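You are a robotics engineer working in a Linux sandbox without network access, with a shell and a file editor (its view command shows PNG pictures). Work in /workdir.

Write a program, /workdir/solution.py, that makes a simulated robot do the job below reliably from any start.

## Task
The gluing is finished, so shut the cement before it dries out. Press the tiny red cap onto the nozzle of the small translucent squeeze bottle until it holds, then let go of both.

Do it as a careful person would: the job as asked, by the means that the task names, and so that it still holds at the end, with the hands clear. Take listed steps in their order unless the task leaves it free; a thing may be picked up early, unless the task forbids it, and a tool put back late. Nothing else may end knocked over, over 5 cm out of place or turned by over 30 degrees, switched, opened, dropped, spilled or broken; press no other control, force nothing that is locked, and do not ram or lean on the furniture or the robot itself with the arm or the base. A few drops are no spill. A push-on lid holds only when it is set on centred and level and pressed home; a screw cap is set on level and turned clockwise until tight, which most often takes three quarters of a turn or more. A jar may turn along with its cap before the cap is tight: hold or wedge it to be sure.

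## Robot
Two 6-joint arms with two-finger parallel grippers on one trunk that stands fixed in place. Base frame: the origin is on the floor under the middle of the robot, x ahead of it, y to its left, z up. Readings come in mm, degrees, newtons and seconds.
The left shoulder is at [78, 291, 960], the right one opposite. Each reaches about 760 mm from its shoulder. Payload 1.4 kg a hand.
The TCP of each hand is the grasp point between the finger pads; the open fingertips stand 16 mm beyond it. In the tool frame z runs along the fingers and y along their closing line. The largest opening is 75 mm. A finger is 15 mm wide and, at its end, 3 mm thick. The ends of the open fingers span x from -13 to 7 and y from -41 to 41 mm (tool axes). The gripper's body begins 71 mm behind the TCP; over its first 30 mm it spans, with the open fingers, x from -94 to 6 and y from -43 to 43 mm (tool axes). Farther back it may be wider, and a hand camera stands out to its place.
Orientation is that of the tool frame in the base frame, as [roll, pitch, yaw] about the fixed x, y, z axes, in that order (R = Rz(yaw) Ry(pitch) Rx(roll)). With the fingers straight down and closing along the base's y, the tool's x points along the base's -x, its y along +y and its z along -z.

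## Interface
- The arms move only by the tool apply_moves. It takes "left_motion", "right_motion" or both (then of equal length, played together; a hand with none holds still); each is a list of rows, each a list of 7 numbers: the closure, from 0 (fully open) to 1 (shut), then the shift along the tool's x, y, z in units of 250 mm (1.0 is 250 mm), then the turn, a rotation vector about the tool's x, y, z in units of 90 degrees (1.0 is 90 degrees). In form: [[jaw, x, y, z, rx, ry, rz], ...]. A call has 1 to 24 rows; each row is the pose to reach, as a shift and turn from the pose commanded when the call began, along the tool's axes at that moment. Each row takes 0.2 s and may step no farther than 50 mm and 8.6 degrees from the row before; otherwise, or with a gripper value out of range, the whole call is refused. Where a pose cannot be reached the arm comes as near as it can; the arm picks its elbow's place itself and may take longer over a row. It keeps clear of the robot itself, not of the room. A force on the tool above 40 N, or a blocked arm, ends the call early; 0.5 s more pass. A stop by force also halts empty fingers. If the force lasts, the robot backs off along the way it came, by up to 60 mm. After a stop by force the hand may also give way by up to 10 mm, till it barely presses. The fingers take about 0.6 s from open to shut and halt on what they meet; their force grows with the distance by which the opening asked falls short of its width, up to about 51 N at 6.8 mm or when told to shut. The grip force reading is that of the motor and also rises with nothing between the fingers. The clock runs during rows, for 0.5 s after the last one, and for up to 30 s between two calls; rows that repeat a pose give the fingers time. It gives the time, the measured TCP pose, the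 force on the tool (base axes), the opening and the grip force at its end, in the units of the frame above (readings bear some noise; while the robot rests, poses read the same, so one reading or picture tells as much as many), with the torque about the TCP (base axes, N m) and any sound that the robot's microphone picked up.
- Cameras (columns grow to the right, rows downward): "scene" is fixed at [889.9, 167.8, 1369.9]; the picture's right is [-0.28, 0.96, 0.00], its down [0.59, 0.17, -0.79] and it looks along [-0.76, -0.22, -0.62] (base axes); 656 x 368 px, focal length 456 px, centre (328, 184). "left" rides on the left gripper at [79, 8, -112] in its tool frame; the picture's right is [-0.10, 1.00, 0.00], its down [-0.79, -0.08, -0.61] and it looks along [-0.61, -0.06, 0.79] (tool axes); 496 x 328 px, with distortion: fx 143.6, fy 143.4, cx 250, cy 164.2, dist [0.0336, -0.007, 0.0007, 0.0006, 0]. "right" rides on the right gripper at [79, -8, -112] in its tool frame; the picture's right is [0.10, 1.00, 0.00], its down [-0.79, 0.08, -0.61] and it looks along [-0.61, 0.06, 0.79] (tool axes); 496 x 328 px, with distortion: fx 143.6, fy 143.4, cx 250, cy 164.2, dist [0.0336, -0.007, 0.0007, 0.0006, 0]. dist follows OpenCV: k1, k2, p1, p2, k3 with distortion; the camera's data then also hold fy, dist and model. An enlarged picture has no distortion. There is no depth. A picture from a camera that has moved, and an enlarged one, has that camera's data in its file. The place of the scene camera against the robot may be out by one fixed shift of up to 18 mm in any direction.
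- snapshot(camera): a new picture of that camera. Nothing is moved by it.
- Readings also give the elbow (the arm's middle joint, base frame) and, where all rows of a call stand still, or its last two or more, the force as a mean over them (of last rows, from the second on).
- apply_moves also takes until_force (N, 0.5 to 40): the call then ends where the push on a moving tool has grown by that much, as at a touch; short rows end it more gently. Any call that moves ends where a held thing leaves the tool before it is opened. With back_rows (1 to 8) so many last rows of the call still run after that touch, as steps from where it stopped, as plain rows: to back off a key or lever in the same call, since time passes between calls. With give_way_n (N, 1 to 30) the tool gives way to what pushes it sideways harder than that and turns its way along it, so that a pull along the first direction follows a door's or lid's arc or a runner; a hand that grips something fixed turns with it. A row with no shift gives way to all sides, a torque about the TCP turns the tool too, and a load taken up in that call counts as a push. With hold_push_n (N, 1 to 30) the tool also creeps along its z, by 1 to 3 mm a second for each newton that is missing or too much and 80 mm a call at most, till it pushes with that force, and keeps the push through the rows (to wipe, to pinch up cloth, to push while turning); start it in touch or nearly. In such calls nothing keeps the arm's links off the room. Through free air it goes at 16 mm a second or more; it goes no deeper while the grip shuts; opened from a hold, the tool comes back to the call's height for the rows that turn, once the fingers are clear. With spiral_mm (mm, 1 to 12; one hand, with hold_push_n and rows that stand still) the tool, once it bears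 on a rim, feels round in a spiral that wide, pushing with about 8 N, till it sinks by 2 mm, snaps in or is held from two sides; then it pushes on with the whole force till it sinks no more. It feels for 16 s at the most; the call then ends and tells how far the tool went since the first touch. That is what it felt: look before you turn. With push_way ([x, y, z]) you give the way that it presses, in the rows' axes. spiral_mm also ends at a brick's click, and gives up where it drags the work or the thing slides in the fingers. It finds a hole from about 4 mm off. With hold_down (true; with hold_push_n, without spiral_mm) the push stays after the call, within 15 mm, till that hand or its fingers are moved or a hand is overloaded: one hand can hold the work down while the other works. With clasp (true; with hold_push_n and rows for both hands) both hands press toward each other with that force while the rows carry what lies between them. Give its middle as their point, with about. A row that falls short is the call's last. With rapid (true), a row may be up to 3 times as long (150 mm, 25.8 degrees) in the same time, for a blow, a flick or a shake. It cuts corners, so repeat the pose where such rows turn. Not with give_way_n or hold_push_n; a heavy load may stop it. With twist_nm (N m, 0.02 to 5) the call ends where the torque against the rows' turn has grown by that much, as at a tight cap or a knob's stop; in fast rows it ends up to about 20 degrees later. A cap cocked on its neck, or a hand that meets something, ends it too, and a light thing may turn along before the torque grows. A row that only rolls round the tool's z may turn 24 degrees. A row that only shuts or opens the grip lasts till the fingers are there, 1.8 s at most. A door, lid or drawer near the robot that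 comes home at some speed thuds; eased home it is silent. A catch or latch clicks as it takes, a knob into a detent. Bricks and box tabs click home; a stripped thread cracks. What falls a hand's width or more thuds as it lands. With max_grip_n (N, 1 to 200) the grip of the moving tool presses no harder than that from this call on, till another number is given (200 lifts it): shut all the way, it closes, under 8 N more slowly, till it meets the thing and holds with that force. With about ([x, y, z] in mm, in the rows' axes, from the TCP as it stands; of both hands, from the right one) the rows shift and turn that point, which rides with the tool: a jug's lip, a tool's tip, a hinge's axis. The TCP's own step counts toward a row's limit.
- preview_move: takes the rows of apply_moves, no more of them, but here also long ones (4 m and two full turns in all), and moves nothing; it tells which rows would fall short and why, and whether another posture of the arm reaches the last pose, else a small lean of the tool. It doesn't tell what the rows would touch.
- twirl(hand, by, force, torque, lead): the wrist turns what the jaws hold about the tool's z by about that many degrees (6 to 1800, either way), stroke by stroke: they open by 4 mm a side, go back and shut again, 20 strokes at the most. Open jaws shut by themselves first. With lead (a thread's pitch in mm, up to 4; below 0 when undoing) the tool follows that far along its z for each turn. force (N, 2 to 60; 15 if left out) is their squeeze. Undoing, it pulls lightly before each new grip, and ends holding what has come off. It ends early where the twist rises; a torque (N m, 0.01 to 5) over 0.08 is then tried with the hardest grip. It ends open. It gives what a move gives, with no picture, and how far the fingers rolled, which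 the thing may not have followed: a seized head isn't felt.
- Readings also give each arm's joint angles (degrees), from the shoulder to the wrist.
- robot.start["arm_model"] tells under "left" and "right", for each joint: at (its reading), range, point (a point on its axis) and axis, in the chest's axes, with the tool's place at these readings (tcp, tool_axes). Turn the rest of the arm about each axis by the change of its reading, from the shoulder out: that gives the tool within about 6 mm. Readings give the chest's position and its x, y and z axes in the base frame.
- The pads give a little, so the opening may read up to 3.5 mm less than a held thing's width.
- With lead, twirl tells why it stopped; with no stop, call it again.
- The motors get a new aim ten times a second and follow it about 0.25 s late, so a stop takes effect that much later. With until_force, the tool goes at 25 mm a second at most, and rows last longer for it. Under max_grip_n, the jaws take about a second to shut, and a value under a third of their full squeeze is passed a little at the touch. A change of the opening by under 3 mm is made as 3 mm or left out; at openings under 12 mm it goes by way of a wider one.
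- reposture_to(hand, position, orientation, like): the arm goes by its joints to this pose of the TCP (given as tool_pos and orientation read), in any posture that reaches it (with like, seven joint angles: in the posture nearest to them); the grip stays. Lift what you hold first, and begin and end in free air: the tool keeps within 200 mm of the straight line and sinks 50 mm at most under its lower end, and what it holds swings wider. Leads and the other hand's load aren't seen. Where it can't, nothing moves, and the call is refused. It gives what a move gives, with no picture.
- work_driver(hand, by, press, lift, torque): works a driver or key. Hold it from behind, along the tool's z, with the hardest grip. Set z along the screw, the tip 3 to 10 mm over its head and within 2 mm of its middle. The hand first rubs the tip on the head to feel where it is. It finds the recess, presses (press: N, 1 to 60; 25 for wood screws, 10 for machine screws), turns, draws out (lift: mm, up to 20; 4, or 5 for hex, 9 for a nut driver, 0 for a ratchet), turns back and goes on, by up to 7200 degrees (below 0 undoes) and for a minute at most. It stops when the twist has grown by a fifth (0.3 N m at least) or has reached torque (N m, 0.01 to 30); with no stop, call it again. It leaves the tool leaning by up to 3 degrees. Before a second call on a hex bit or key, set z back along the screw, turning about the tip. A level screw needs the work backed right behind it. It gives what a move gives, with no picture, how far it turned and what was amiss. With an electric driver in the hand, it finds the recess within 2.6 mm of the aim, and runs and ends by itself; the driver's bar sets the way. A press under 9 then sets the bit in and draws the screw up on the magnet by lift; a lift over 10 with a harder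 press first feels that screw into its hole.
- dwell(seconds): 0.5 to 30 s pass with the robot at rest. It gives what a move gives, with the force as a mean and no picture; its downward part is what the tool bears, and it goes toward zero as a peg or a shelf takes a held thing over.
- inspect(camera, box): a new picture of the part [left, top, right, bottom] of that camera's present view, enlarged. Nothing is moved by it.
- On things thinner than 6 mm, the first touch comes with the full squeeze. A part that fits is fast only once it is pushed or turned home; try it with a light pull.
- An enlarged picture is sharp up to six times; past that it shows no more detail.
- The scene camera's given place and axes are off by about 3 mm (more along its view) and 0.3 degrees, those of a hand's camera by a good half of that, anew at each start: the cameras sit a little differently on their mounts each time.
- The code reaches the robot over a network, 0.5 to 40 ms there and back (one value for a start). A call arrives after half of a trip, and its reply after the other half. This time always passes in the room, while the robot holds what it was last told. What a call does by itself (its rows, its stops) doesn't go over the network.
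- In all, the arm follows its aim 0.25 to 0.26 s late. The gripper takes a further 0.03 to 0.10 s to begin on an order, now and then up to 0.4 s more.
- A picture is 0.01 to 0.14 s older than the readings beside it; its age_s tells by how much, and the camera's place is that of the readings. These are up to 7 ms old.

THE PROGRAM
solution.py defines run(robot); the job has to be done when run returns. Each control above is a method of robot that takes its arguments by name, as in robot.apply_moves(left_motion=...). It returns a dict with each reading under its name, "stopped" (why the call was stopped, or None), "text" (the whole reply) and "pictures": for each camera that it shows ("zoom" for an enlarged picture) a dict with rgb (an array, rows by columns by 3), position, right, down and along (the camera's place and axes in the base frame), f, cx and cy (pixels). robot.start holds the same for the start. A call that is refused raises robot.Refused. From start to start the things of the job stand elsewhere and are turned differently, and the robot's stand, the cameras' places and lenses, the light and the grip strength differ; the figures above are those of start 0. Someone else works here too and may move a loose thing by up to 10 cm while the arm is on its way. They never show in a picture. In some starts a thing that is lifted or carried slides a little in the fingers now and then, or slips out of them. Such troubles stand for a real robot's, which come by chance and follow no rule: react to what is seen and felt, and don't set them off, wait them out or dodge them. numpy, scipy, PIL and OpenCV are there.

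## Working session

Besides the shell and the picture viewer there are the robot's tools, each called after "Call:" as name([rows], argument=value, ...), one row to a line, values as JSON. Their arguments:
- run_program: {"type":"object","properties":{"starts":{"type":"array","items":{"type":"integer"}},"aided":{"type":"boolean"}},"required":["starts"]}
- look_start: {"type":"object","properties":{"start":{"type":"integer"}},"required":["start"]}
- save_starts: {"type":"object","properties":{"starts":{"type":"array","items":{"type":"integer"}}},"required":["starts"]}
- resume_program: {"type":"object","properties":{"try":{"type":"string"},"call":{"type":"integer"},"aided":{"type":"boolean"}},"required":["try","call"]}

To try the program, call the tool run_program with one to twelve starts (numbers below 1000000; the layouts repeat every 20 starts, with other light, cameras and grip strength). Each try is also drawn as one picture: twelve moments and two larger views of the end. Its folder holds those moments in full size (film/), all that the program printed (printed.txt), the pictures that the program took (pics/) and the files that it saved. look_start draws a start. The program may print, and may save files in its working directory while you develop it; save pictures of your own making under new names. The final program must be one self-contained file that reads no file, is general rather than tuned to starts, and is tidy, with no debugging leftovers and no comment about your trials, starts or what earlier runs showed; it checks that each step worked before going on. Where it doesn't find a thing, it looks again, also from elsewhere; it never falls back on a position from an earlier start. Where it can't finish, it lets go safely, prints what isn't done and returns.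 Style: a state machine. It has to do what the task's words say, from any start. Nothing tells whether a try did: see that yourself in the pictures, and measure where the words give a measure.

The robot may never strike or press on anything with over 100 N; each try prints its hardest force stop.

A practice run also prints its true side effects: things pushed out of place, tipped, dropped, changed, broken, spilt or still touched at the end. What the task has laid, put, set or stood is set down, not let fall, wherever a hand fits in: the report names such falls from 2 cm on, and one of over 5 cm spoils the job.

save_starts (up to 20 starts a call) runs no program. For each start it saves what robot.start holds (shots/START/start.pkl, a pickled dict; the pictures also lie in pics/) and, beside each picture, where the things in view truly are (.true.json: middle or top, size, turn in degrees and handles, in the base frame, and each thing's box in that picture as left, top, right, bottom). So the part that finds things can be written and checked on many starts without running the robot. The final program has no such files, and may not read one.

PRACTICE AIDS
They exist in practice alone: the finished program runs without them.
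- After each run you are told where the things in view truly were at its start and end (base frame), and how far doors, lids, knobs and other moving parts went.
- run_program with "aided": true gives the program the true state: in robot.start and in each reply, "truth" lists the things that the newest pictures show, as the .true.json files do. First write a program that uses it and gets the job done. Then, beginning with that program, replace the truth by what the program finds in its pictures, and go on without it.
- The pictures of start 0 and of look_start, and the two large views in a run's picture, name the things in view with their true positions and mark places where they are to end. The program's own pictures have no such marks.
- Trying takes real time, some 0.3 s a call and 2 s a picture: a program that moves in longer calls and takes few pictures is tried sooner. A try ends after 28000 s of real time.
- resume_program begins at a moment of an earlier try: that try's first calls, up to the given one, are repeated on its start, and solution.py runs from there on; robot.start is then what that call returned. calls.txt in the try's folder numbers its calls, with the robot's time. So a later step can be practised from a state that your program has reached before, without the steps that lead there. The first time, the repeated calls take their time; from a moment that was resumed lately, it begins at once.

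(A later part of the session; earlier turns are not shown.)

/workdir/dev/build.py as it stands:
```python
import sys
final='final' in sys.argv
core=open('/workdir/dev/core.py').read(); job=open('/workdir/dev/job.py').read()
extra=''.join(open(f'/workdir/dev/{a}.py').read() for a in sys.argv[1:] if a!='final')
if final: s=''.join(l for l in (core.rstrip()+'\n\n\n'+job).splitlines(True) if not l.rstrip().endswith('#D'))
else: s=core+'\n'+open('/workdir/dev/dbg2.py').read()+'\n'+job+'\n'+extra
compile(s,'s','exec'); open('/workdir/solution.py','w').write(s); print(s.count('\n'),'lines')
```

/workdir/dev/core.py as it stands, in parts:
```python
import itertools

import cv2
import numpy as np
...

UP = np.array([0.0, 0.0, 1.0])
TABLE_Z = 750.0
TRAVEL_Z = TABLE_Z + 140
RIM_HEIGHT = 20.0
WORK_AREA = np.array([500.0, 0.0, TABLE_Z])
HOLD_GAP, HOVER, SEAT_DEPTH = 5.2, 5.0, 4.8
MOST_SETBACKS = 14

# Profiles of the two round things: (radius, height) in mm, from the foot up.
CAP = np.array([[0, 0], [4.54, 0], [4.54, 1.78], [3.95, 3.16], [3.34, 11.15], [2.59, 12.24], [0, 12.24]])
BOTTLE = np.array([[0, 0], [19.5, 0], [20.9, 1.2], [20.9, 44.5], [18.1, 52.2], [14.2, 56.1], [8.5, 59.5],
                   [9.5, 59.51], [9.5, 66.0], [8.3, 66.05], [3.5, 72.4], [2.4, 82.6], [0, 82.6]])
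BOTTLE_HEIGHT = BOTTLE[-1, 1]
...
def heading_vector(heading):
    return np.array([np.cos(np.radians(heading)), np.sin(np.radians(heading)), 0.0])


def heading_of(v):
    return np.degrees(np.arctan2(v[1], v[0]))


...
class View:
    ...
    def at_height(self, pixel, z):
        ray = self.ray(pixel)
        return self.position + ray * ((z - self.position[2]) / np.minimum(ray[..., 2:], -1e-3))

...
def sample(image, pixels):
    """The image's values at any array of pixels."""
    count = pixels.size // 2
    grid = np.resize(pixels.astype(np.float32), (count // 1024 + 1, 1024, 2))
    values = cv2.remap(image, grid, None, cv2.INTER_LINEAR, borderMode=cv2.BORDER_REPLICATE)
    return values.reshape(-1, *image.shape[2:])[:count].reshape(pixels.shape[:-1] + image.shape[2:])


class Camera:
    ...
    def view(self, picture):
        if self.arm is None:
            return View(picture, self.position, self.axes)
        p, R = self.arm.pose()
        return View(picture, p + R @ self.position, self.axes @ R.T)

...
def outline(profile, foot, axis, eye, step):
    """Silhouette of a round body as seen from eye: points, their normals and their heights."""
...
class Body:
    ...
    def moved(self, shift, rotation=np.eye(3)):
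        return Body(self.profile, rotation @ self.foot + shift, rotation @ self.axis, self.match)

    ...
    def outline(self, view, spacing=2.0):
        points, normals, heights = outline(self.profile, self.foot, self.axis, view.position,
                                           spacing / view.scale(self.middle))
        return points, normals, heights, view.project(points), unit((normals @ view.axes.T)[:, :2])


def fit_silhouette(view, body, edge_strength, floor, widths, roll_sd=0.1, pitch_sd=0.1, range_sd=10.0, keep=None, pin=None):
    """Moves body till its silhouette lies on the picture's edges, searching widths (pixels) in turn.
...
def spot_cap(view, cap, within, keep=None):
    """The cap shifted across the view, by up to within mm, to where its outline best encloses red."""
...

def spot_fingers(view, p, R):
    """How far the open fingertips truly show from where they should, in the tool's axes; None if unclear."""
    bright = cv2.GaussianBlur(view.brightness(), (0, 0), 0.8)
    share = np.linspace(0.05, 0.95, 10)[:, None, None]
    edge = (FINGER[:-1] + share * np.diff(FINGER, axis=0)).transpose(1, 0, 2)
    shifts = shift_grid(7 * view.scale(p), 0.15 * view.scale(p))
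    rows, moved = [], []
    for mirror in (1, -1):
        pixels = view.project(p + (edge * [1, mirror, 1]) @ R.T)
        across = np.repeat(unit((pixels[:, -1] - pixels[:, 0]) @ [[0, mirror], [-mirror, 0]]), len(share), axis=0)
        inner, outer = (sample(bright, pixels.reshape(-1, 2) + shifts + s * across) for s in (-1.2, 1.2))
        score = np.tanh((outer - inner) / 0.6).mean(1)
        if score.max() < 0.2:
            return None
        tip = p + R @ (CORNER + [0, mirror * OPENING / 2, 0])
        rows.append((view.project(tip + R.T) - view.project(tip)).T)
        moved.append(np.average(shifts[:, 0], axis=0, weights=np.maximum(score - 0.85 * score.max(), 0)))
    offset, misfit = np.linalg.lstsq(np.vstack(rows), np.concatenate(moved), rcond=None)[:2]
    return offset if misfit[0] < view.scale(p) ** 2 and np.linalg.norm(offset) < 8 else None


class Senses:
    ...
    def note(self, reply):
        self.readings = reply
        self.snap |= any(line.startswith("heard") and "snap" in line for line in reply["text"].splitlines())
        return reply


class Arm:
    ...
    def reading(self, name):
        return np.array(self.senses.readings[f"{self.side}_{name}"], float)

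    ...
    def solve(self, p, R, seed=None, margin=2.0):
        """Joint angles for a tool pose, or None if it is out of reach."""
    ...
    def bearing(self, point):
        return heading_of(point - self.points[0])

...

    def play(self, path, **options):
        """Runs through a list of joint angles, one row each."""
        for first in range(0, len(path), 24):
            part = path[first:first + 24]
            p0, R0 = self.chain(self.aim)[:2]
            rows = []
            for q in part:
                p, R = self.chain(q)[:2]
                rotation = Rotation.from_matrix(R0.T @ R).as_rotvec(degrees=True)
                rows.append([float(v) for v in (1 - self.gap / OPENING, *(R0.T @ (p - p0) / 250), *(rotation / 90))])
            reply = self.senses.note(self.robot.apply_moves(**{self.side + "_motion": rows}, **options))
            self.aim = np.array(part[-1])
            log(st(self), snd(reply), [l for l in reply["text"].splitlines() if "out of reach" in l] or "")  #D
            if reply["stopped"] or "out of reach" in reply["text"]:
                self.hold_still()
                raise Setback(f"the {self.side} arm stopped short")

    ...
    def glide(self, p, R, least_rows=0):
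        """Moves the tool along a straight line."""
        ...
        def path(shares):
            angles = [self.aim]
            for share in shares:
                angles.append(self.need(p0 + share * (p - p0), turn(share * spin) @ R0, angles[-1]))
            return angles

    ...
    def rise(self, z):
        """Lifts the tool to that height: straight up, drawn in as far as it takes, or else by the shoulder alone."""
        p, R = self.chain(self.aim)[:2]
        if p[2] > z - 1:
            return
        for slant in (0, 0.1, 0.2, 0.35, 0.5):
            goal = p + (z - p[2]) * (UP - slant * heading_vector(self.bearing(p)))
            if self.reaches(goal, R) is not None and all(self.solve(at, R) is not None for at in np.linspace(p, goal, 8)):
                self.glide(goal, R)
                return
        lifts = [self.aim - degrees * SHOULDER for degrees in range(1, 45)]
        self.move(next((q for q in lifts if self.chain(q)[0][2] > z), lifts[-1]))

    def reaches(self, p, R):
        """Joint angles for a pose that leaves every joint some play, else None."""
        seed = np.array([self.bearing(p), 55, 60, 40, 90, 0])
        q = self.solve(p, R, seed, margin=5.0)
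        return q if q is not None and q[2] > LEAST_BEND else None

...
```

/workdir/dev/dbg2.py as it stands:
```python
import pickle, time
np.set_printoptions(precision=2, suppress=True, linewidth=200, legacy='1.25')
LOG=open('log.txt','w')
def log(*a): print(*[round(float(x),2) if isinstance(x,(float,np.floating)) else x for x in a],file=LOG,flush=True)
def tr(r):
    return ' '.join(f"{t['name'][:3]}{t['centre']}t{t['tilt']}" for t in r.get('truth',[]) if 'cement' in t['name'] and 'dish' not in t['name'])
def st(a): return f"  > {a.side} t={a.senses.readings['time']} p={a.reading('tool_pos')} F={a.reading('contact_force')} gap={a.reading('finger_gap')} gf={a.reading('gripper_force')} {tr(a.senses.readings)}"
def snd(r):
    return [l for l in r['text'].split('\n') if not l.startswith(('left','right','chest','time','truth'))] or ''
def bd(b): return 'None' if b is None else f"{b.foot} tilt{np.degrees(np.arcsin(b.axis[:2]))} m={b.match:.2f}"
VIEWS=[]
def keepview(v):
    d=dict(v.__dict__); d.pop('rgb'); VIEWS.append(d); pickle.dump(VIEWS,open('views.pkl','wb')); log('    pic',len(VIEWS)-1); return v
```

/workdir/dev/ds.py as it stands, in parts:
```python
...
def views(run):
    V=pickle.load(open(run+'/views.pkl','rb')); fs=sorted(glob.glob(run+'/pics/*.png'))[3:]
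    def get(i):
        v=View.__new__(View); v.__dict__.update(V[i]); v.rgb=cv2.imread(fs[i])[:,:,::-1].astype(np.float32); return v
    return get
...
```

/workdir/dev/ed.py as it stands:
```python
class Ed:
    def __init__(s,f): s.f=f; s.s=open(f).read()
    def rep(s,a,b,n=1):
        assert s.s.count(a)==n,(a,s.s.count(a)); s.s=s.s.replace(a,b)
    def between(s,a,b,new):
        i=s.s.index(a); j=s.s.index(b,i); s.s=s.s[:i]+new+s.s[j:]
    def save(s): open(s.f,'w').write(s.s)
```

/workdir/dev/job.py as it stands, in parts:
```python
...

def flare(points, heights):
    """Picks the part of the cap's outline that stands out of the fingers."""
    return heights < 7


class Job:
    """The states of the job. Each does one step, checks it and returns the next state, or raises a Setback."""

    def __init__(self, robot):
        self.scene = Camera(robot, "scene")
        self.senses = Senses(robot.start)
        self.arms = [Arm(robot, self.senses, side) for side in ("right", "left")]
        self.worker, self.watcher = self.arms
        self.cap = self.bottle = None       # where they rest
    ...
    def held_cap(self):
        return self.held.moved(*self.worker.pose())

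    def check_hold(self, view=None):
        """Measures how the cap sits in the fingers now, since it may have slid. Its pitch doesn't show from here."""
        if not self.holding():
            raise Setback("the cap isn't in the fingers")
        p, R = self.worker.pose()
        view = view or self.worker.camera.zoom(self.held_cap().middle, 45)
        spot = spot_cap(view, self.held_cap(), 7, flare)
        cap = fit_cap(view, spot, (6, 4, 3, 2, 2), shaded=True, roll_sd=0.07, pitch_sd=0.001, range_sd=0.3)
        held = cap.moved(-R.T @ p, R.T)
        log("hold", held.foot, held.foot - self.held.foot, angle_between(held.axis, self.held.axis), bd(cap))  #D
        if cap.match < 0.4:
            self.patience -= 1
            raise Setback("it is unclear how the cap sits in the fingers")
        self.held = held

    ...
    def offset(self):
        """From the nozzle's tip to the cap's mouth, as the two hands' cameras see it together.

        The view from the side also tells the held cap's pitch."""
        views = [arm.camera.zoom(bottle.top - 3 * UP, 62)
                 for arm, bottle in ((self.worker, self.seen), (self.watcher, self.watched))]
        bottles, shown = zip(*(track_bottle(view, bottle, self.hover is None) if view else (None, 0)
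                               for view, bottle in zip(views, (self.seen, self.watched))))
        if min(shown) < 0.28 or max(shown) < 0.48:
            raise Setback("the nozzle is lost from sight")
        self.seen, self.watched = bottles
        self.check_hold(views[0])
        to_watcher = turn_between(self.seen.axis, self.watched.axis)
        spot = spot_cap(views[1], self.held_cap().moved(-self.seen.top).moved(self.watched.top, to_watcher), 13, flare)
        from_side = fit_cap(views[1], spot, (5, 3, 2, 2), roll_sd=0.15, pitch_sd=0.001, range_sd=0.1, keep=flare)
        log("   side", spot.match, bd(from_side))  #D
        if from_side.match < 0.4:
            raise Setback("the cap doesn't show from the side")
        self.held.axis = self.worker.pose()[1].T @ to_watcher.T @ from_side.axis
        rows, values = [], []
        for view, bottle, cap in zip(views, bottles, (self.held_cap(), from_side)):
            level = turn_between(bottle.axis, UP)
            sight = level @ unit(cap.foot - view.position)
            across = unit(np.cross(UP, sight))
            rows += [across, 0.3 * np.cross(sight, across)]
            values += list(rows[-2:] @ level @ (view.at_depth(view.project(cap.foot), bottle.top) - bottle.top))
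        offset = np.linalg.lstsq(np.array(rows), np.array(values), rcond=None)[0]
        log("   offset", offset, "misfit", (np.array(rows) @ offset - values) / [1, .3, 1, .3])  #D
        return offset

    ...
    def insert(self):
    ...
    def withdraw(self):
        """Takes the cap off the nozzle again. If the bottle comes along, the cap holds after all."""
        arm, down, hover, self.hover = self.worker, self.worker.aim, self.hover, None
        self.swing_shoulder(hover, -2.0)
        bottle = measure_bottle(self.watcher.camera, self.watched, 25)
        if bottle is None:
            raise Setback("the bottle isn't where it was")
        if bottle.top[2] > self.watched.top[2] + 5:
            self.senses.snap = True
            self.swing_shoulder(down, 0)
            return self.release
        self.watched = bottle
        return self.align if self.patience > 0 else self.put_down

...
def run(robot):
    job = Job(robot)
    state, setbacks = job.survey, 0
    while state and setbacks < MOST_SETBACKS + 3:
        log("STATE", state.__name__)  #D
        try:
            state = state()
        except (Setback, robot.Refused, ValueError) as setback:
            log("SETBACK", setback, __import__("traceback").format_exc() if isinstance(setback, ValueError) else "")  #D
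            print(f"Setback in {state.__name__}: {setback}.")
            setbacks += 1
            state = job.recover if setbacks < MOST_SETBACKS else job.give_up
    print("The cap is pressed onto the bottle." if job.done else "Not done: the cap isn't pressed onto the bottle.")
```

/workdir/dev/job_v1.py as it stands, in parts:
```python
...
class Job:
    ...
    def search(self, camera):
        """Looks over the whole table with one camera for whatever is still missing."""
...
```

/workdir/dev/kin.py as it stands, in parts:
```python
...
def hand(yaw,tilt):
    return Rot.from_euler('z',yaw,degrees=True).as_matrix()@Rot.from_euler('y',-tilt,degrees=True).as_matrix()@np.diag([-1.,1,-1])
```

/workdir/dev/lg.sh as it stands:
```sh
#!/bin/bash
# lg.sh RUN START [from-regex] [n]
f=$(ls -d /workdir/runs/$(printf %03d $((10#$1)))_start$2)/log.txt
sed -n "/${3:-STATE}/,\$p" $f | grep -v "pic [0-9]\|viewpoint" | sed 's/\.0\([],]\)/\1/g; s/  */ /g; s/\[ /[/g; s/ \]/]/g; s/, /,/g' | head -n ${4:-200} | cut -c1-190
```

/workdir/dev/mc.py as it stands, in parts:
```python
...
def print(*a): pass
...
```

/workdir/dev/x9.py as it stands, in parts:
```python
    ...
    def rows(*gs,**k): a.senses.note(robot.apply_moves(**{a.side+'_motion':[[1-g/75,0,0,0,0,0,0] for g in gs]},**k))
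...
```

Call:
run_program(starts=[340,345,341,346,348,349,355,353], aided=true)

```text
start 340: the program ran to its end; ended at 78 s after 53 calls; force stops 0; side effects: none; picture: runs/046_start340/film.png
truly, at the start (base frame, mm): squeeze bottle of plastic cement middle [337.0, 43.0, 791.0], turned 175.0 degrees; square yellow-rimmed tray middle [469.0, 346.0, 760.0], turned -42.0 degrees; red cap of the cement bottle middle [573.0, -49.0, 756.0], turned -45.0 degrees
truly, at the end (base frame, mm): squeeze bottle of plastic cement middle [338.0, 43.0, 791.0], turned 175.0 degrees; red cap of the cement bottle middle [338.0, 43.0, 834.0], turned -22.0 degrees; square yellow-rimmed tray middle [469.0, 346.0, 760.0], turned -42.0 degrees
The cap is pressed onto the bottle.

start 345: the program ran to its end; ended at 75 s after 54 calls; force stops 0; side effects: none; picture: runs/046_start345/film.png
truly, at the start (base frame, mm): squeeze bottle of plastic cement middle [368.0, 53.0, 791.0], turned -22.0 degrees; square yellow-rimmed tray middle [469.0, 275.0, 760.0], turned -42.0 degrees
truly, at the end (base frame, mm): squeeze bottle of plastic cement middle [369.0, 53.0, 791.0], turned -22.0 degrees; red cap of the cement bottle middle [369.0, 53.0, 834.0], turned -16.0 degrees; square yellow-rimmed tray middle [469.0, 275.0, 760.0], turned -42.0 degrees; sponge middle [339.0, 622.0, 769.0]; mobile phone middle [612.0, 429.0, 754.0], turned 23.0 degrees
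The cap is pressed onto the bottle.

start 341: the program ran to its end; ended at 88 s after 55 calls; force stops 0; side effects: none; picture: runs/046_start341/film.png
truly, at the start (base frame, mm): squeeze bottle of plastic cement middle [409.0, -22.0, 791.0], turned 127.0 degrees; red cap of the cement bottle middle [573.0, -49.0, 756.0], turned -45.0 degrees; square yellow-rimmed tray middle [469.0, 346.0, 760.0], turned -42.0 degrees
truly, at the end (base frame, mm): squeeze bottle of plastic cement middle [410.0, -21.0, 791.0], turned 127.0 degrees; square yellow-rimmed tray middle [469.0, 346.0, 760.0], turned -42.0 degrees; red cap of the cement bottle middle [410.0, -21.0, 834.0], turned -35.0 degrees
The cap is pressed onto the bottle.

start 346: the program ran to its end; ended at 87 s after 59 calls; force stops 0; side effects: none; picture: runs/046_start346/film.png
truly, at the start (base frame, mm): squeeze bottle of plastic cement middle [414.0, -19.0, 791.0], turned -83.0 degrees; red cap of the cement bottle middle [537.0, -85.0, 756.0], turned -45.0 degrees; square yellow-rimmed tray middle [433.0, 311.0, 760.0], turned -42.0 degrees
truly, at the end (base frame, mm): squeeze bottle of plastic cement middle [415.0, -19.0, 791.0], turned -83.0 degrees; square yellow-rimmed tray middle [433.0, 311.0, 760.0], turned -42.0 degrees; red cap of the cement bottle middle [415.0, -19.0, 834.0], turned -34.0 degrees; sponge middle [304.0, 658.0, 769.0]; mobile phone middle [577.0, 464.0, 754.0], turned 23.0 degrees
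truly, parts that move: thumb key of the lighter slides from 0 (shut) to 5 (open) mm: -0 at the start, -0 to -0 on the way, -0 at the end
The cap is pressed onto the bottle.

start 348: the program ran to its end; ended at 105 s after 75 calls; force stops 0; side effects: none; picture: runs/046_start348/film.png
truly, at the start (base frame, mm): squeeze bottle of plastic cement middle [639.0, 30.0, 791.0], turned 175.0 degrees; square yellow-rimmed tray middle [540.0, 346.0, 760.0], turned -42.0 degrees; red cap of the cement bottle middle [643.0, -49.0, 756.0], turned -45.0 degrees
truly, at the end (base frame, mm): squeeze bottle of plastic cement middle [640.0, 30.0, 791.0], turned 175.0 degrees; square yellow-rimmed tray middle [540.0, 346.0, 760.0], turned -42.0 degrees
The cap is pressed onto the bottle.

start 349: the program ran to its end; ended at 90 s after 54 calls; force stops 0; side effects: none; picture: runs/046_start349/film.png
truly, at the start (base frame, mm): squeeze bottle of plastic cement middle [613.0, 101.0, 791.0], turned 117.0 degrees; square yellow-rimmed tray middle [504.0, 310.0, 760.0], turned -42.0 degrees; red cap of the cement bottle middle [608.0, -85.0, 756.0], turned -45.0 degrees
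truly, at the end (base frame, mm): squeeze bottle of plastic cement middle [614.0, 101.0, 791.0], turned 118.0 degrees; square yellow-rimmed tray middle [504.0, 310.0, 760.0], turned -42.0 degrees; red cap of the cement bottle middle [614.0, 101.0, 834.0], turned -31.0 degrees; sponge middle [375.0, 658.0, 769.0]
The cap is pressed onto the bottle.

start 355: the program ran to its end; ended at 126 s after 83 calls; force stops 0; side effects: none; picture: runs/046_start355/film.png
truly, at the start (base frame, mm): squeeze bottle of plastic cement middle [530.0, -102.0, 791.0], turned 80.0 degrees; red cap of the cement bottle middle [608.0, -85.0, 756.0], turned -45.0 degrees; square yellow-rimmed tray middle [504.0, 310.0, 760.0], turned -42.0 degrees
truly, at the end (base frame, mm): squeeze bottle of plastic cement middle [531.0, -102.0, 791.0], turned 80.0 degrees; square yellow-rimmed tray middle [504.0, 310.0, 760.0], turned -42.0 degrees; red cap of the cement bottle middle [531.0, -102.0, 834.0], turned -53.0 degrees; sponge middle [375.0, 658.0, 769.0]
Setback in align: the right arm stopped short.
The cap is pressed onto the bottle.

start 353: the program ran to its end; ended at 93 s after 62 calls; force stops 0; side effects: none; picture: runs/046_start353/film.png
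truly, at the start (base frame, mm): squeeze bottle of plastic cement middle [513.0, -103.0, 791.0], turned -153.0 degrees; red cap of the cement bottle middle [573.0, -120.0, 756.0], turned -45.0 degrees; square yellow-rimmed tray middle [469.0, 275.0, 760.0], turned -42.0 degrees
truly, at the end (base frame, mm): squeeze bottle of plastic cement middle [514.0, -103.0, 791.0], turned -154.0 degrees; square yellow-rimmed tray middle [469.0, 275.0, 760.0], turned -42.0 degrees; red cap of the cement bottle middle [514.0, -103.0, 834.0], turned -26.0 degrees; sponge middle [339.0, 622.0, 769.0]; mobile phone middle [612.0, 429.0, 754.0], turned 23.0 degrees
The cap is pressed onto the bottle.
```

```bash
cd /workdir && for d in runs/046_start*; do echo "${d#runs/046_} $(grep ^VIEW $d/log.txt | tr '\n' ' ') aligns $(grep -c '^align' $d/log.txt) $(grep '^insert' $d/log.txt| tr '\n' ' ') $(grep -c '^press' $d/log.txt) side $(grep '^   side' $d/log.txt | sed 's/.*m=//' | tr '\n' ' ')"; done
```

```text
start340 VIEW 320 23 85 38 32 75.68 185.44  aligns 2 insert [ 0.18  0.22 -4.18]  1 side 0.73 0.72 0.71 
start341 VIEW 265 23 56 38 32 34.4 133.34  aligns 2 insert [-0.13  0.21 -4.04]  2 side 0.84 0.87 0.85 
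start345 VIEW 320 23 85 38 32 102.23 185.08  aligns 3 insert [ 0.18  0.47 -4.1 ]  1 side 0.89 0.83 0.88 0.87 
start346 VIEW 265 23 56 38 32 32.25 133.6  aligns 3 insert [ 0.04 -0.17 -3.95]  1 side 0.77 0.76 0.79 0.81 
start348 VIEW 215 23 85 40 58 37.37 125.95 VIEW 215 23 100 40 58 37.37 124.87  aligns 6 insert [ 0.31 -0.37 -3.96]  1 side 0.84 0.81 0.83 0.83 0.81 0.81 0.83 
start349 VIEW 215 23 85 40 58 55.9 127.11  aligns 2 insert [ 0.25 -0.02 -4.21]  2 side 0.81 0.77 0.79 
start353 VIEW 215 23 85 -38 45 29.02 118.54 VIEW 215 23 100 -38 45 27.9 115.91  aligns 4 insert [-0.01 -0.33 -4.16]  1 side 0.81 0.80 0.76 0.80 0.76 
start355 VIEW 215 17 85 50 32 25.85 106.63 VIEW 215 17 100 50 32 28.19 106.63 VIEW 215 17 70 50 32 25.58 106.63 VIEW 265 23 85 50 32 25.58 106.63  aligns 5 insert [ 0.2  -0.37 -4.13]  1 side 1.00 1.00 1.00 0.82 0.83 1.00 
```

```bash
cd /workdir; dev/lg.sh 46 355 "STATE watch" 40 | grep -v "bore\|track" | cut -c1-200 | head -30; grep "stopped\|out of reach" runs/046_start355/log.txt | cut -c170-800; for s in 348 353; do dev/lg.sh 46 $s "STATE watch" 12 | cut -c1-150; done
```

```text
STATE watch
VIEW 215 17 85 50 32 25.85 106.63
 > left t=48.0 p=[442.6 206.5 943.9] F=[-2.1 1.2 0.9] gap=0.0 gf=42.8 squ[530,-102,791]t0 red[527,-103,866]t1 
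 > left t=51.2 p=[554.6 36.6 848.2] F=[-3.7 2.6 1.4] gap=0.0 gf=42.0 squ[530,-102,791]t0 red[527,-103,866]t1 
 bottle left 0.83 [532.06 -101.23 748.5] tilt[-0.67 1.22] m=0.97
STATE align
pose 0.0 lean 29.97
 > right t=55.4 p=[526.7 -107.5 866.7] F=[-0.9 0.7 0.3] gap=5.3 gf=41.0 squ[530,-102,791]t0 red[527,-101,854]t1 
 elbow 82.0 82.33
 bottle right 0.87 [527.52 -112.06 745.06] tilt[1.81 1.7] m=0.92
hold [12.13 0.29 21.99] [-0.08 -0.08 0.26] 0.67 [527.61 -108.67 841.63] tilt[0.84 2.26] m=0.90
 side 0.94 [529.04 -100. 844.83] tilt[-2.3 1.05] m=1.00
 offset [-2.58 0.45 14.23] misfit [0. -0.1 0. 0.09]
align [-2.58 0.45 14.23] [-5.51 -0.86] 1.54 [0.88 0.51 -0.98]
pose 0.0 lean 28.5
 > right t=58.7 p=[531.4 -107.1 857.9] F=[0.6 0.1 0.4] gap=5.3 gf=40.6 squ[530,-102,791]t0 red[532,-101,845]t2 
 elbow 81.94 81.9
hold [11.95 0.29 22.08] [-0.18 0. 0.09] 0.22 [532.53 -108.17 832.84] tilt[-0.86 1.61] m=0.90
 side 0.94 [534.24 -100.78 835.9] tilt[-2.44 1.11] m=1.00
 offset [2.18 0.34 5.33] misfit [0. -0.17 0.01 0.15]
align [2.18 0.34 5.33] [1.14 -0.12] 1.65 [-0.34 0.06 -1.41]
pose 0.0 lean 28.51
 > right t=61.6 p=[531.5 -106.3 858.1] F=[1. -0.1 0.7] gap=5.3 gf=40.9 squ[530,-102,791]t0 red[532,-100,845]t2 
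 elbow 82.09 81.88
hold [11.88 0.29 22.22] [-0.07 0. 0.14] 0.05 [532.81 -107.38 832.96] tilt[-1.02 1.67] m=0.90
 side 0.94 [534.63 -100.14 836.3] tilt[-2.48 1.18] m=1.00
 held thing left the tool; the commanded pose is now the measured one'] 

STATE watch
VIEW 215 23 85 40 58 37.37 125.95
 > left t=51.4 p=[487.7 252.2 954.4] F=[-3.4 1.2 -1.6] gap=0.0 gf=36.0 squ[639,30,791]t0 red[638,29,872]t1 
 > left t=55.1 p=[667.9 161.9 927.5] F=[-3.8 0.9 0.5] gap=0.0 gf=36.2 squ[639,30,791]t0 red[638,30,872]t1 
 bottle left 0.74 [648.92 15.31 768.82] tilt[-2.47 2.52] m=0.86
 bore 0.23 [0.05 -0.87]
VIEW 215 23 100 40 58 37.37 124.87
 > left t=58.5 p=[698.7 148.1 930.5] F=[-8.3 0.9 -0.4] gap=0.0 gf=36.0 squ[639,30,791]t0 red[637,30,872]t1 
 bottle left 0.8 [648.23 18.5 766.92] tilt[-2.7 4.11] m=0.94
 bore 0.15 [-0.2 -0.39]
STATE align
pose 0.0 lean 51.97
STATE watch
VIEW 215 23 85 -38 45 29.02 118.54
 > left t=45.9 p=[370.3 151.2 947.3] F=[-3.1 1.9 -0.8] gap=0.0 gf=44.2 squ[513,-103,791]t0 red[508,-102,867]t1 
 > left t=49.4 p=[382.4 -60.7 893.6] F=[-3.8 3.7 -1.7] gap=0.0 gf=44.6 squ[513,-103,791]t0 red[509,-102,867]t1 
 bottle left 0.8 [509.63 -106.44 742.81] tilt[2.56 -0.09] m=0.91
 bore 0.58 [0.18 -0.92]
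VIEW 215 23 100 -38 45 27.9 115.91
 > left t=53.2 p=[396.4 -33.2 894.7] F=[-4.3 1.3 -1.3] gap=0.0 gf=44.3 squ[513,-103,791]t0 red[509,-102,867]t1 
 bottle left 0.77 [509.7 -105.07 745.7] tilt[2.42 1.98] m=0.96
 bore 0.75 [-0.08 0.01]
STATE align
pose 0.0 lean 24.75
```

```bash
cd /workdir && dev/lg.sh 46 355 "^grasp" 400 | grep "^ > right\|hold\|^grasp\|STATE\|SETB\|press\|insert" | sed 's/F=\[[^]]*\] //; s/squ\[[^]]*\]t[0-9]*//' | cut -c1-120 | head -60
```

```text
grasp [-0.07 0.91 -17.46] [-1.05 -0.6 -3.61]
 > right t=25.8 p=[607. -91.7 761.3] gap=21.4 gf=0.1  red[608,-85,756]t0 
grasp [2.05 -0.12 2.15] [-0.69 -0.1 -0.97]
 > right t=28.4 p=[608.9 -90.2 764.7] gap=21.4 gf=0.0  red[608,-85,756]t0 
grasp [-0.4 0.34 -1.06] [-0.89 -0.89 -3.53]
 > right t=29.6 p=[609.1 -90.7 764.7] gap=6.6 gf=47.7  red[607,-86,757]t3 
 > right t=31.1 p=[603.5 -92.1 774.8] gap=6.6 gf=47.2  red[601,-88,766]t4 
hold [8.44 0.2 18.23] [-0.01 -0.15 -0.24] 2.89 [603.85 -91.55 754.72] tilt[5.93 -0.3] m=0.79
STATE carry
 > right t=35.0 p=[597.3 -95.1 879.4] gap=5.3 gf=41.4  red[592,-91,863]t6 
 > right t=37.9 p=[558.5 -102.5 885.8] gap=5.3 gf=40.7  red[558,-98,871]t3 
 > right t=40.9 p=[506.9 -115.4 894.8] gap=5.3 gf=40.8  red[508,-110,882]t2 
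hold [12.2 0.37 21.73] [3.76 0.18 3.5] 0.23 [507.7 -116.04 869.9] tilt[0.86 0.5] m=0.90
 > right t=44.6 p=[525.3 -107.9 879.1] gap=5.3 gf=40.8  red[527,-103,866]t1 
STATE watch
STATE align
 > right t=55.4 p=[526.7 -107.5 866.7] gap=5.3 gf=41.0  red[527,-101,854]t1 
hold [12.13 0.29 21.99] [-0.08 -0.08 0.26] 0.67 [527.61 -108.67 841.63] tilt[0.84 2.26] m=0.90
 > right t=58.7 p=[531.4 -107.1 857.9] gap=5.3 gf=40.6  red[532,-101,845]t2 
hold [11.95 0.29 22.08] [-0.18 0. 0.09] 0.22 [532.53 -108.17 832.84] tilt[-0.86 1.61] m=0.90
 > right t=61.6 p=[531.5 -106.3 858.1] gap=5.3 gf=40.9  red[532,-100,845]t2 
hold [11.88 0.29 22.22] [-0.07 0. 0.14] 0.05 [532.81 -107.38 832.96] tilt[-1.02 1.67] m=0.90
 > right t=64.2 p=[530.4 -106.6 857.3] gap=5.3 gf=40.2  red[531,-100,844]t2 ['stopped in row 7 (right hand): the held th
SETBACK the right arm stopped short 
STATE recover
STATE survey
 > right t=66.5 p=[528.2 -107.2 879.8] gap=5.3 gf=41.1  red[528,-101,866]t1 
 > right t=70.7 p=[262. -298.8 998.4] gap=5.3 gf=40.8  red[255,-297,978]t28 
STATE carry
 > right t=83.0 p=[507.6 -115.8 901.8] gap=5.3 gf=41.1  red[509,-111,889]t1 
hold [11.84 0.17 22.34] [-0.04 -0.13 0.12] 0.8 [508.45 -116.15 876.53] tilt[0.09 0.58] m=0.91
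 > right t=86.1 p=[525. -108.1 879.3] gap=5.3 gf=40.6  red[525,-103,866]t1 
STATE watch
STATE align
 > right t=98.5 p=[528.2 -107.2 867.6] gap=5.3 gf=41.1  red[529,-101,854]t2 
hold [11.86 -0.3 22.56] [0.02 -0.46 0.22] 2.09 [528.8 -108.34 842.15] tilt[0.35 3.34] m=0.92
 > right t=101.6 p=[531. -107.8 859.3] gap=5.3 gf=40.6  red[531,-102,845]t2 
hold [11.77 -0.3 22.62] [-0.09 0. 0.06] 0.12 [531.17 -108.31 833.81] tilt[0.71 1.69] m=0.91
STATE insert
 > right t=105.3 p=[530.7 -108.3 849.4] gap=5.3 gf=41.3  red[531,-102,835]t2 
hold [11.71 -0.27 22.69] [-0.05 0.02 0.07] 0.12 [530.52 -108.92 823.87] tilt[1.54 1.87] m=0.92
insert [0.2 -0.37 -4.13]
STATE press
 > right t=110.8 p=[532.7 -106.5 848.6] gap=5.3 gf=40.3  red[533,-101,835]t2 ['heard: snap'] 
press 7 [2. 1.8 -0.8]
STATE release
 > right t=111.9 p=[531.5 -107.5 848.1] gap=40.3 gf=0.1  red[531,-102,834]t0 
 > right t=113.1 p=[530.4 -107.9 848.1] gap=40.3 gf=0.0  red[531,-102,834]t0 
 > right t=114.6 p=[527.9 -108.7 872.2] gap=40.3 gf=0.0  red[531,-102,834]t0 
STATE verify
STATE retire
 > right t=121.9 p=[528.2 -108.7 880.2] gap=40.3 gf=0.0  red[531,-102,834]t0 
 > right t=126.2 p=[262.2 -299.1 998.2] gap=40.3 gf=0.0  red[531,-102,834]t0 
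```

```bash
cd /workdir && cat > dev/slides.py <<'E'
import glob,re,sys,numpy as np
n=0
for d in sorted(glob.glob('runs/0*_start*')):
    r=int(d[5:8])
    if r<int(sys.argv[1]) or r in (40,42,44): continue
    try: L=open(d+'/log.txt').read()
    except: continue
    if 'hold [' not in L: continue
    n+=1; ev=[]; first=True
    for l in L.splitlines():
        if l.startswith('STATE grasp'): first=True
        m=re.match(r'hold \[(.*?)\] \[(.*?)\]',l)
        if m:
            dlt=np.array(m[2].split(),float)
            if np.linalg.norm(dlt)>(3.2 if first else 1.2): ev.append(('F' if first else '')+str(round(np.linalg.norm(dlt),1)))
            first=False
        if 'left the tool' in l and 'DROPPED' not in l: ev.append('OUT' if float(re.search(r'gf=([\d.]+)',l)[1])<1 or float(re.search(r'gap=([\d.]+)',l)[1])<1 else 'false')
    if ev: print(d[5:],int(d.split('start')[1])%20,ev)
print(n)
E
python3 dev/slides.py 30
```

```text
030_start9 9 ['1.5']
033_start84 4 ['F3.6']
033_start89 9 ['1.4']
034_start109 9 ['F4.0']
035_start204 4 ['1.3']
037_start128 8 ['OUT']
037_start129 9 ['5.0', 'OUT']
038_start149 9 ['F3.2', '1.2']
039_start169 9 ['OUT']
041_start220 0 ['1.4', 'false', '1.8']
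041_start242 2 ['OUT']
045_start337 17 ['4.4']
046_start355 15 ['5.1', 'false']
114
```

```bash
cd /workdir && python3 - <<'E'
import sys; sys.path.insert(0,'dev')
from ed import Ed
c=Ed('dev/core.py')
c.rep('''import itertools

import cv2''','''"""Presses the red cap onto the nozzle of the cement bottle.

One hand (the worker) takes the cap, while the other hand's camera (the watcher) looks at the nozzle from the side.
Cap and bottle are measured by fitting their silhouettes to enlarged pictures. The job is a state machine:

    survey -> plan -> approach -> grasp -> carry -> watch -> align -> insert -> press -> release -> verify -> retire

A step that fails its check leads to recover, and from there back to survey, by way of withdraw, put_down or release
where the cap is still in the hand. When nothing helps, give_up lets go safely.
"""
import itertools

import cv2''')
c.rep("def play(self, path, **options):","def play(self, path):")
c.rep('''rows}, **options))''','''rows}))''')
c.save()
j=Ed('dev/job.py')
j.rep("except (Setback, robot.Refused, ValueError) as setback:","except (Setback, robot.Refused, ValueError, cv2.error) as setback:")
j.save()
E
python3 dev/build.py final; python3 -m pyflakes solution.py 2>&1 | head; awk 'length>120' solution.py | wc -l; awk 'length>120 {print length": "FILENAME":"FNR}' solution.py | sort -rn | head -40 | tr '\n' ' '; python3 - <<'E'
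import ast,re,collections
s=open('/workdir/solution.py').read(); t=ast.parse(s)
names=collections.Counter(re.findall(r'\w+',s))
defs=[n.name for n in ast.walk(t) if isinstance(n,(ast.FunctionDef,ast.ClassDef))]+[n.id for n in ast.walk(t) if isinstance(n,ast.Name) and isinstance(n.ctx,ast.Store)]+[n.attr for n in ast.walk(t) if isinstance(n,ast.Attribute) and isinstance(n.ctx,ast.Store)]+[a.arg for n in ast.walk(t) if isinstance(n,ast.arguments) for a in n.args]
print([d for d in set(defs) if names[d]<2])
for f in ast.walk(t):
    if isinstance(f,ast.FunctionDef):
        st={n.id for n in ast.walk(f) if isinstance(n,ast.Name) and isinstance(n.ctx,ast.Store)}|{a.arg for a in f.args.args}
        ld={n.id for n in ast.walk(f) if isinstance(n,ast.Name) and isinstance(n.ctx,ast.Load)}
        if st-ld-{'_','self'}: print(f.name,st-ld-{'_','self'})
E
```

```text
1245 lines
python3.13: No module named pyflakes
12
127: solution.py:878 126: solution.py:428 124: solution.py:257 123: solution.py:972 123: solution.py:546 123: solution.py:306 122: solution.py:594 122: solution.py:512 122: solution.py:486 122: solution.py:260 121: solution.py:429 121: solution.py:209 []
flare {'points'}
edge_strength {'heights'}
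withdraw {'arm'}
```

```bash
cd /workdir && awk 'length>120 {print FNR": "$0}' solution.py; grep -n "keep" solution.py
```

```text
209:                 rows.append(np.c_[r, z, side * np.arccos(np.clip(cosine, -1, 1)), np.full(n, slope[i])][abs(cosine) < 1])
257: def fit_silhouette(view, body, edge_strength, floor, widths, roll_sd=0.1, pitch_sd=0.1, range_sd=10.0, keep=None, pin=None):
260:     The sd's tell how far it may roll in the picture, pitch toward the camera (radians) and shift along the sight (mm)."""
306:         slopes = [gaussian_filter1d(a, 2.0, axis=1, order=1) for a in (share, sample(hue, pixels), sample(bright, pixels))]
428:     hulls = [cv2.convexHull(view.at_height(patch[:, 0], TABLE_Z + RIM_HEIGHT)[:, :2].astype(np.float32)) for patch in patches]
429:     return max((hull for hull in hulls if 60 ** 2 < cv2.contourArea(hull) < 320 ** 2), key=cv2.contourArea, default=None)
486:         return self.reading("tool_pos"), Rotation.from_euler("xyz", self.reading("orientation"), degrees=True).as_matrix()
512:             new = np.clip(q + step * min(1, 20 / abs(step).max()), self.limits[:, 0] + margin, self.limits[:, 1] - margin)
546:         position, orientation, like = (self.reading(name).tolist() for name in ("tool_pos", "orientation", "joint angles"))
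594:             if self.reaches(goal, R) is not None and all(self.solve(at, R) is not None for at in np.linspace(p, goal, 8)):
878:                 yield heading_of(-self.cap.axis) + way, lean, abs(lean - 25) / 10 + (0 if lean in best else 20 if best else 25)
972:         return self.held is not None and self.worker.reading("finger_gap") > 4 and self.worker.reading("gripper_force") > 1
56:    return v / np.linalg.norm(v, axis=-1, keepdims=True)
257:def fit_silhouette(view, body, edge_strength, floor, widths, roll_sd=0.1, pitch_sd=0.1, range_sd=10.0, keep=None, pin=None):
264:        use = view.shows(pixels, 3) & (True if keep is None else keep(points, heights))
305:        share /= np.maximum(share.max(1, keepdims=True), 20)
411:def spot_cap(view, cap, within, keep=None):
414:    use = slice(None) if keep is None else keep(points, heights)
1077:        from_side = fit_cap(views[1], spot, (5, 3, 2, 2), roll_sd=0.15, pitch_sd=0.001, range_sd=0.1, keep=flare)
```

```bash
cd /workdir && cp dev/core.py dev/core_v6.py && cp dev/job.py dev/job_v6.py && python3 - <<'E'
import sys; sys.path.insert(0,'dev')
from ed import Ed
c=Ed('dev/core.py')
c.between("UP = np.array([0.0","# Profiles of the two",'''UP = np.array([0.0, 0.0, 1.0])
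TABLE_Z = 750.0
TRAVEL_Z = TABLE_Z + 140
WORK_AREA = np.array([500.0, 0.0, TABLE_Z])  # the middle of what is searched
RIM_HEIGHT = 20.0   # of the tray
HOLD_GAP = 5.2      # the opening that holds the cap firmly without the full squeeze
FREE_HEIGHT = 7.0   # so much of a held cap shows below the fingers
HOVER = 5.0         # how high the cap's mouth is lined up over the nozzle
SEAT_DEPTH = 4.8    # how far the nozzle reaches into a cap that is home
MOST_SETBACKS = 14

''')
c.rep('''                rows.append(np.c_[r, z, side * np.arccos(np.clip(cosine, -1, 1)), np.full(n, slope[i])][abs(cosine) < 1])''','''                phi = side * np.arccos(np.clip(cosine, -1, 1))
                rows.append(np.c_[r, z, phi, np.full(n, slope[i])][abs(cosine) < 1])''')
c.rep('''def fit_silhouette(view, body, edge_strength, floor, widths, roll_sd=0.1, pitch_sd=0.1, range_sd=10.0, keep=None, pin=None):''','''def fit_silhouette(view, body, edge_strength, floor, widths, roll_sd=0.1, pitch_sd=0.1, range_sd=10.0,
                   below=np.inf, pin=None):''')
c.rep('''    The sd's tell how far it may roll in the picture, pitch toward the camera (radians) and shift along the sight (mm)."""''','''    The sd's tell how far it may roll in the picture, pitch toward the camera (radians) and shift along the sight (mm).
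    Only the part below that height counts, and the body's top is held to the pixel pin."""''')
c.rep("(True if keep is None else keep(points, heights))","(heights < below)")
c.rep('''        slopes = [gaussian_filter1d(a, 2.0, axis=1, order=1) for a in (share, sample(hue, pixels), sample(bright, pixels))]''','''        slopes = gaussian_filter1d([share, sample(hue, pixels), sample(bright, pixels)], 2.0, axis=2, order=1)''')
c.rep('''def spot_cap(view, cap, within, keep=None):
    """The cap shifted across the view, by up to within mm, to where its outline best encloses red."""
    points, _, heights, pixels, across = cap.outline(view, spacing=3.0)
    use = slice(None) if keep is None else keep(points, heights)
''','''def spot_held_cap(view, cap, within):
    """The cap shifted across the view, by up to within mm, to where the outline of its free part best encloses red."""
    heights, pixels, across = cap.outline(view, spacing=3.0)[2:]
    use = heights < FREE_HEIGHT
''')
c.between("    hulls = [cv2.convexHull","def spot_fingers",'''    rims = [view.at_height(patch[:, 0], TABLE_Z + RIM_HEIGHT)[:, :2].astype(np.float32) for patch in patches]
    hulls = [hull for hull in map(cv2.convexHull, rims) if 60 ** 2 < cv2.contourArea(hull) < 320 ** 2]
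    return max(hulls, key=cv2.contourArea, default=None)


''')
c.rep('''        return self.reading("tool_pos"), Rotation.from_euler("xyz", self.reading("orientation"), degrees=True).as_matrix()''','''        R = Rotation.from_euler("xyz", self.reading("orientation"), degrees=True).as_matrix()
        return self.reading("tool_pos"), R''')
c.rep('''            new = np.clip(q + step * min(1, 20 / abs(step).max()), self.limits[:, 0] + margin, self.limits[:, 1] - margin)''','''            new = np.clip(q + step * min(1, 20 / abs(step).max()), *(self.limits + [margin, -margin]).T)''')
c.rep('''        position, orientation, like = (self.reading(name).tolist() for name in ("tool_pos", "orientation", "joint angles"))
        self.senses.note(self.robot.reposture_to(hand=self.side, position=position, orientation=orientation, like=like))''','''        p, orientation, like = (self.reading(name).tolist() for name in ("tool_pos", "orientation", "joint angles"))
        self.senses.note(self.robot.reposture_to(hand=self.side, position=p, orientation=orientation, like=like))''')
c.rep('''            goal = p + (z - p[2]) * (UP - slant * heading_vector(self.bearing(p)))
            if self.reaches(goal, R) is not None and all(self.solve(at, R) is not None for at in np.linspace(p, goal, 8)):
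                self.glide(goal, R)''','''            way = np.linspace(p, p + (z - p[2]) * (UP - slant * heading_vector(self.bearing(p))), 8)
            if self.reaches(way[-1], R) is not None and all(self.solve(at, R) is not None for at in way):
                self.glide(way[-1], R)''')
c.save()
j=Ed('dev/job.py')
j.between("def flare(points","class Job","")
j.rep("spot_cap(view, self.held_cap(), 7, flare)","spot_held_cap(view, self.held_cap(), 7)")
j.rep("spot_cap(views[1], self.held_cap().moved(-self.seen.top).moved(self.watched.top, to_watcher), 13, flare)","spot_held_cap(views[1], self.held_cap().moved(-self.seen.top).moved(self.watched.top, to_watcher), 13)")
j.rep("keep=flare","below=FREE_HEIGHT")
j.rep('''                yield heading_of(-self.cap.axis) + way, lean, abs(lean - 25) / 10 + (0 if lean in best else 20 if best else 25)''','''                detour = 0 if lean in best else 20 if best else 25
                yield heading_of(-self.cap.axis) + way, lean, abs(lean - 25) / 10 + detour''')
j.rep('''        return self.held is not None and self.worker.reading("finger_gap") > 4 and self.worker.reading("gripper_force") > 1''','''        gap, force = self.worker.reading("finger_gap"), self.worker.reading("gripper_force")
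        return self.held is not None and gap > 4 and force > 1''')
j.rep("arm, down, hover, self.hover = self.worker, self.worker.aim, self.hover, None","down, hover, self.hover = self.worker.aim, self.hover, None")
j.save()
E
python3 dev/build.py final;  awk 'length>120 {print FNR": "$0}' solution.py; python3 dev/build.py
```

```text
1250 lines
1292 lines
```

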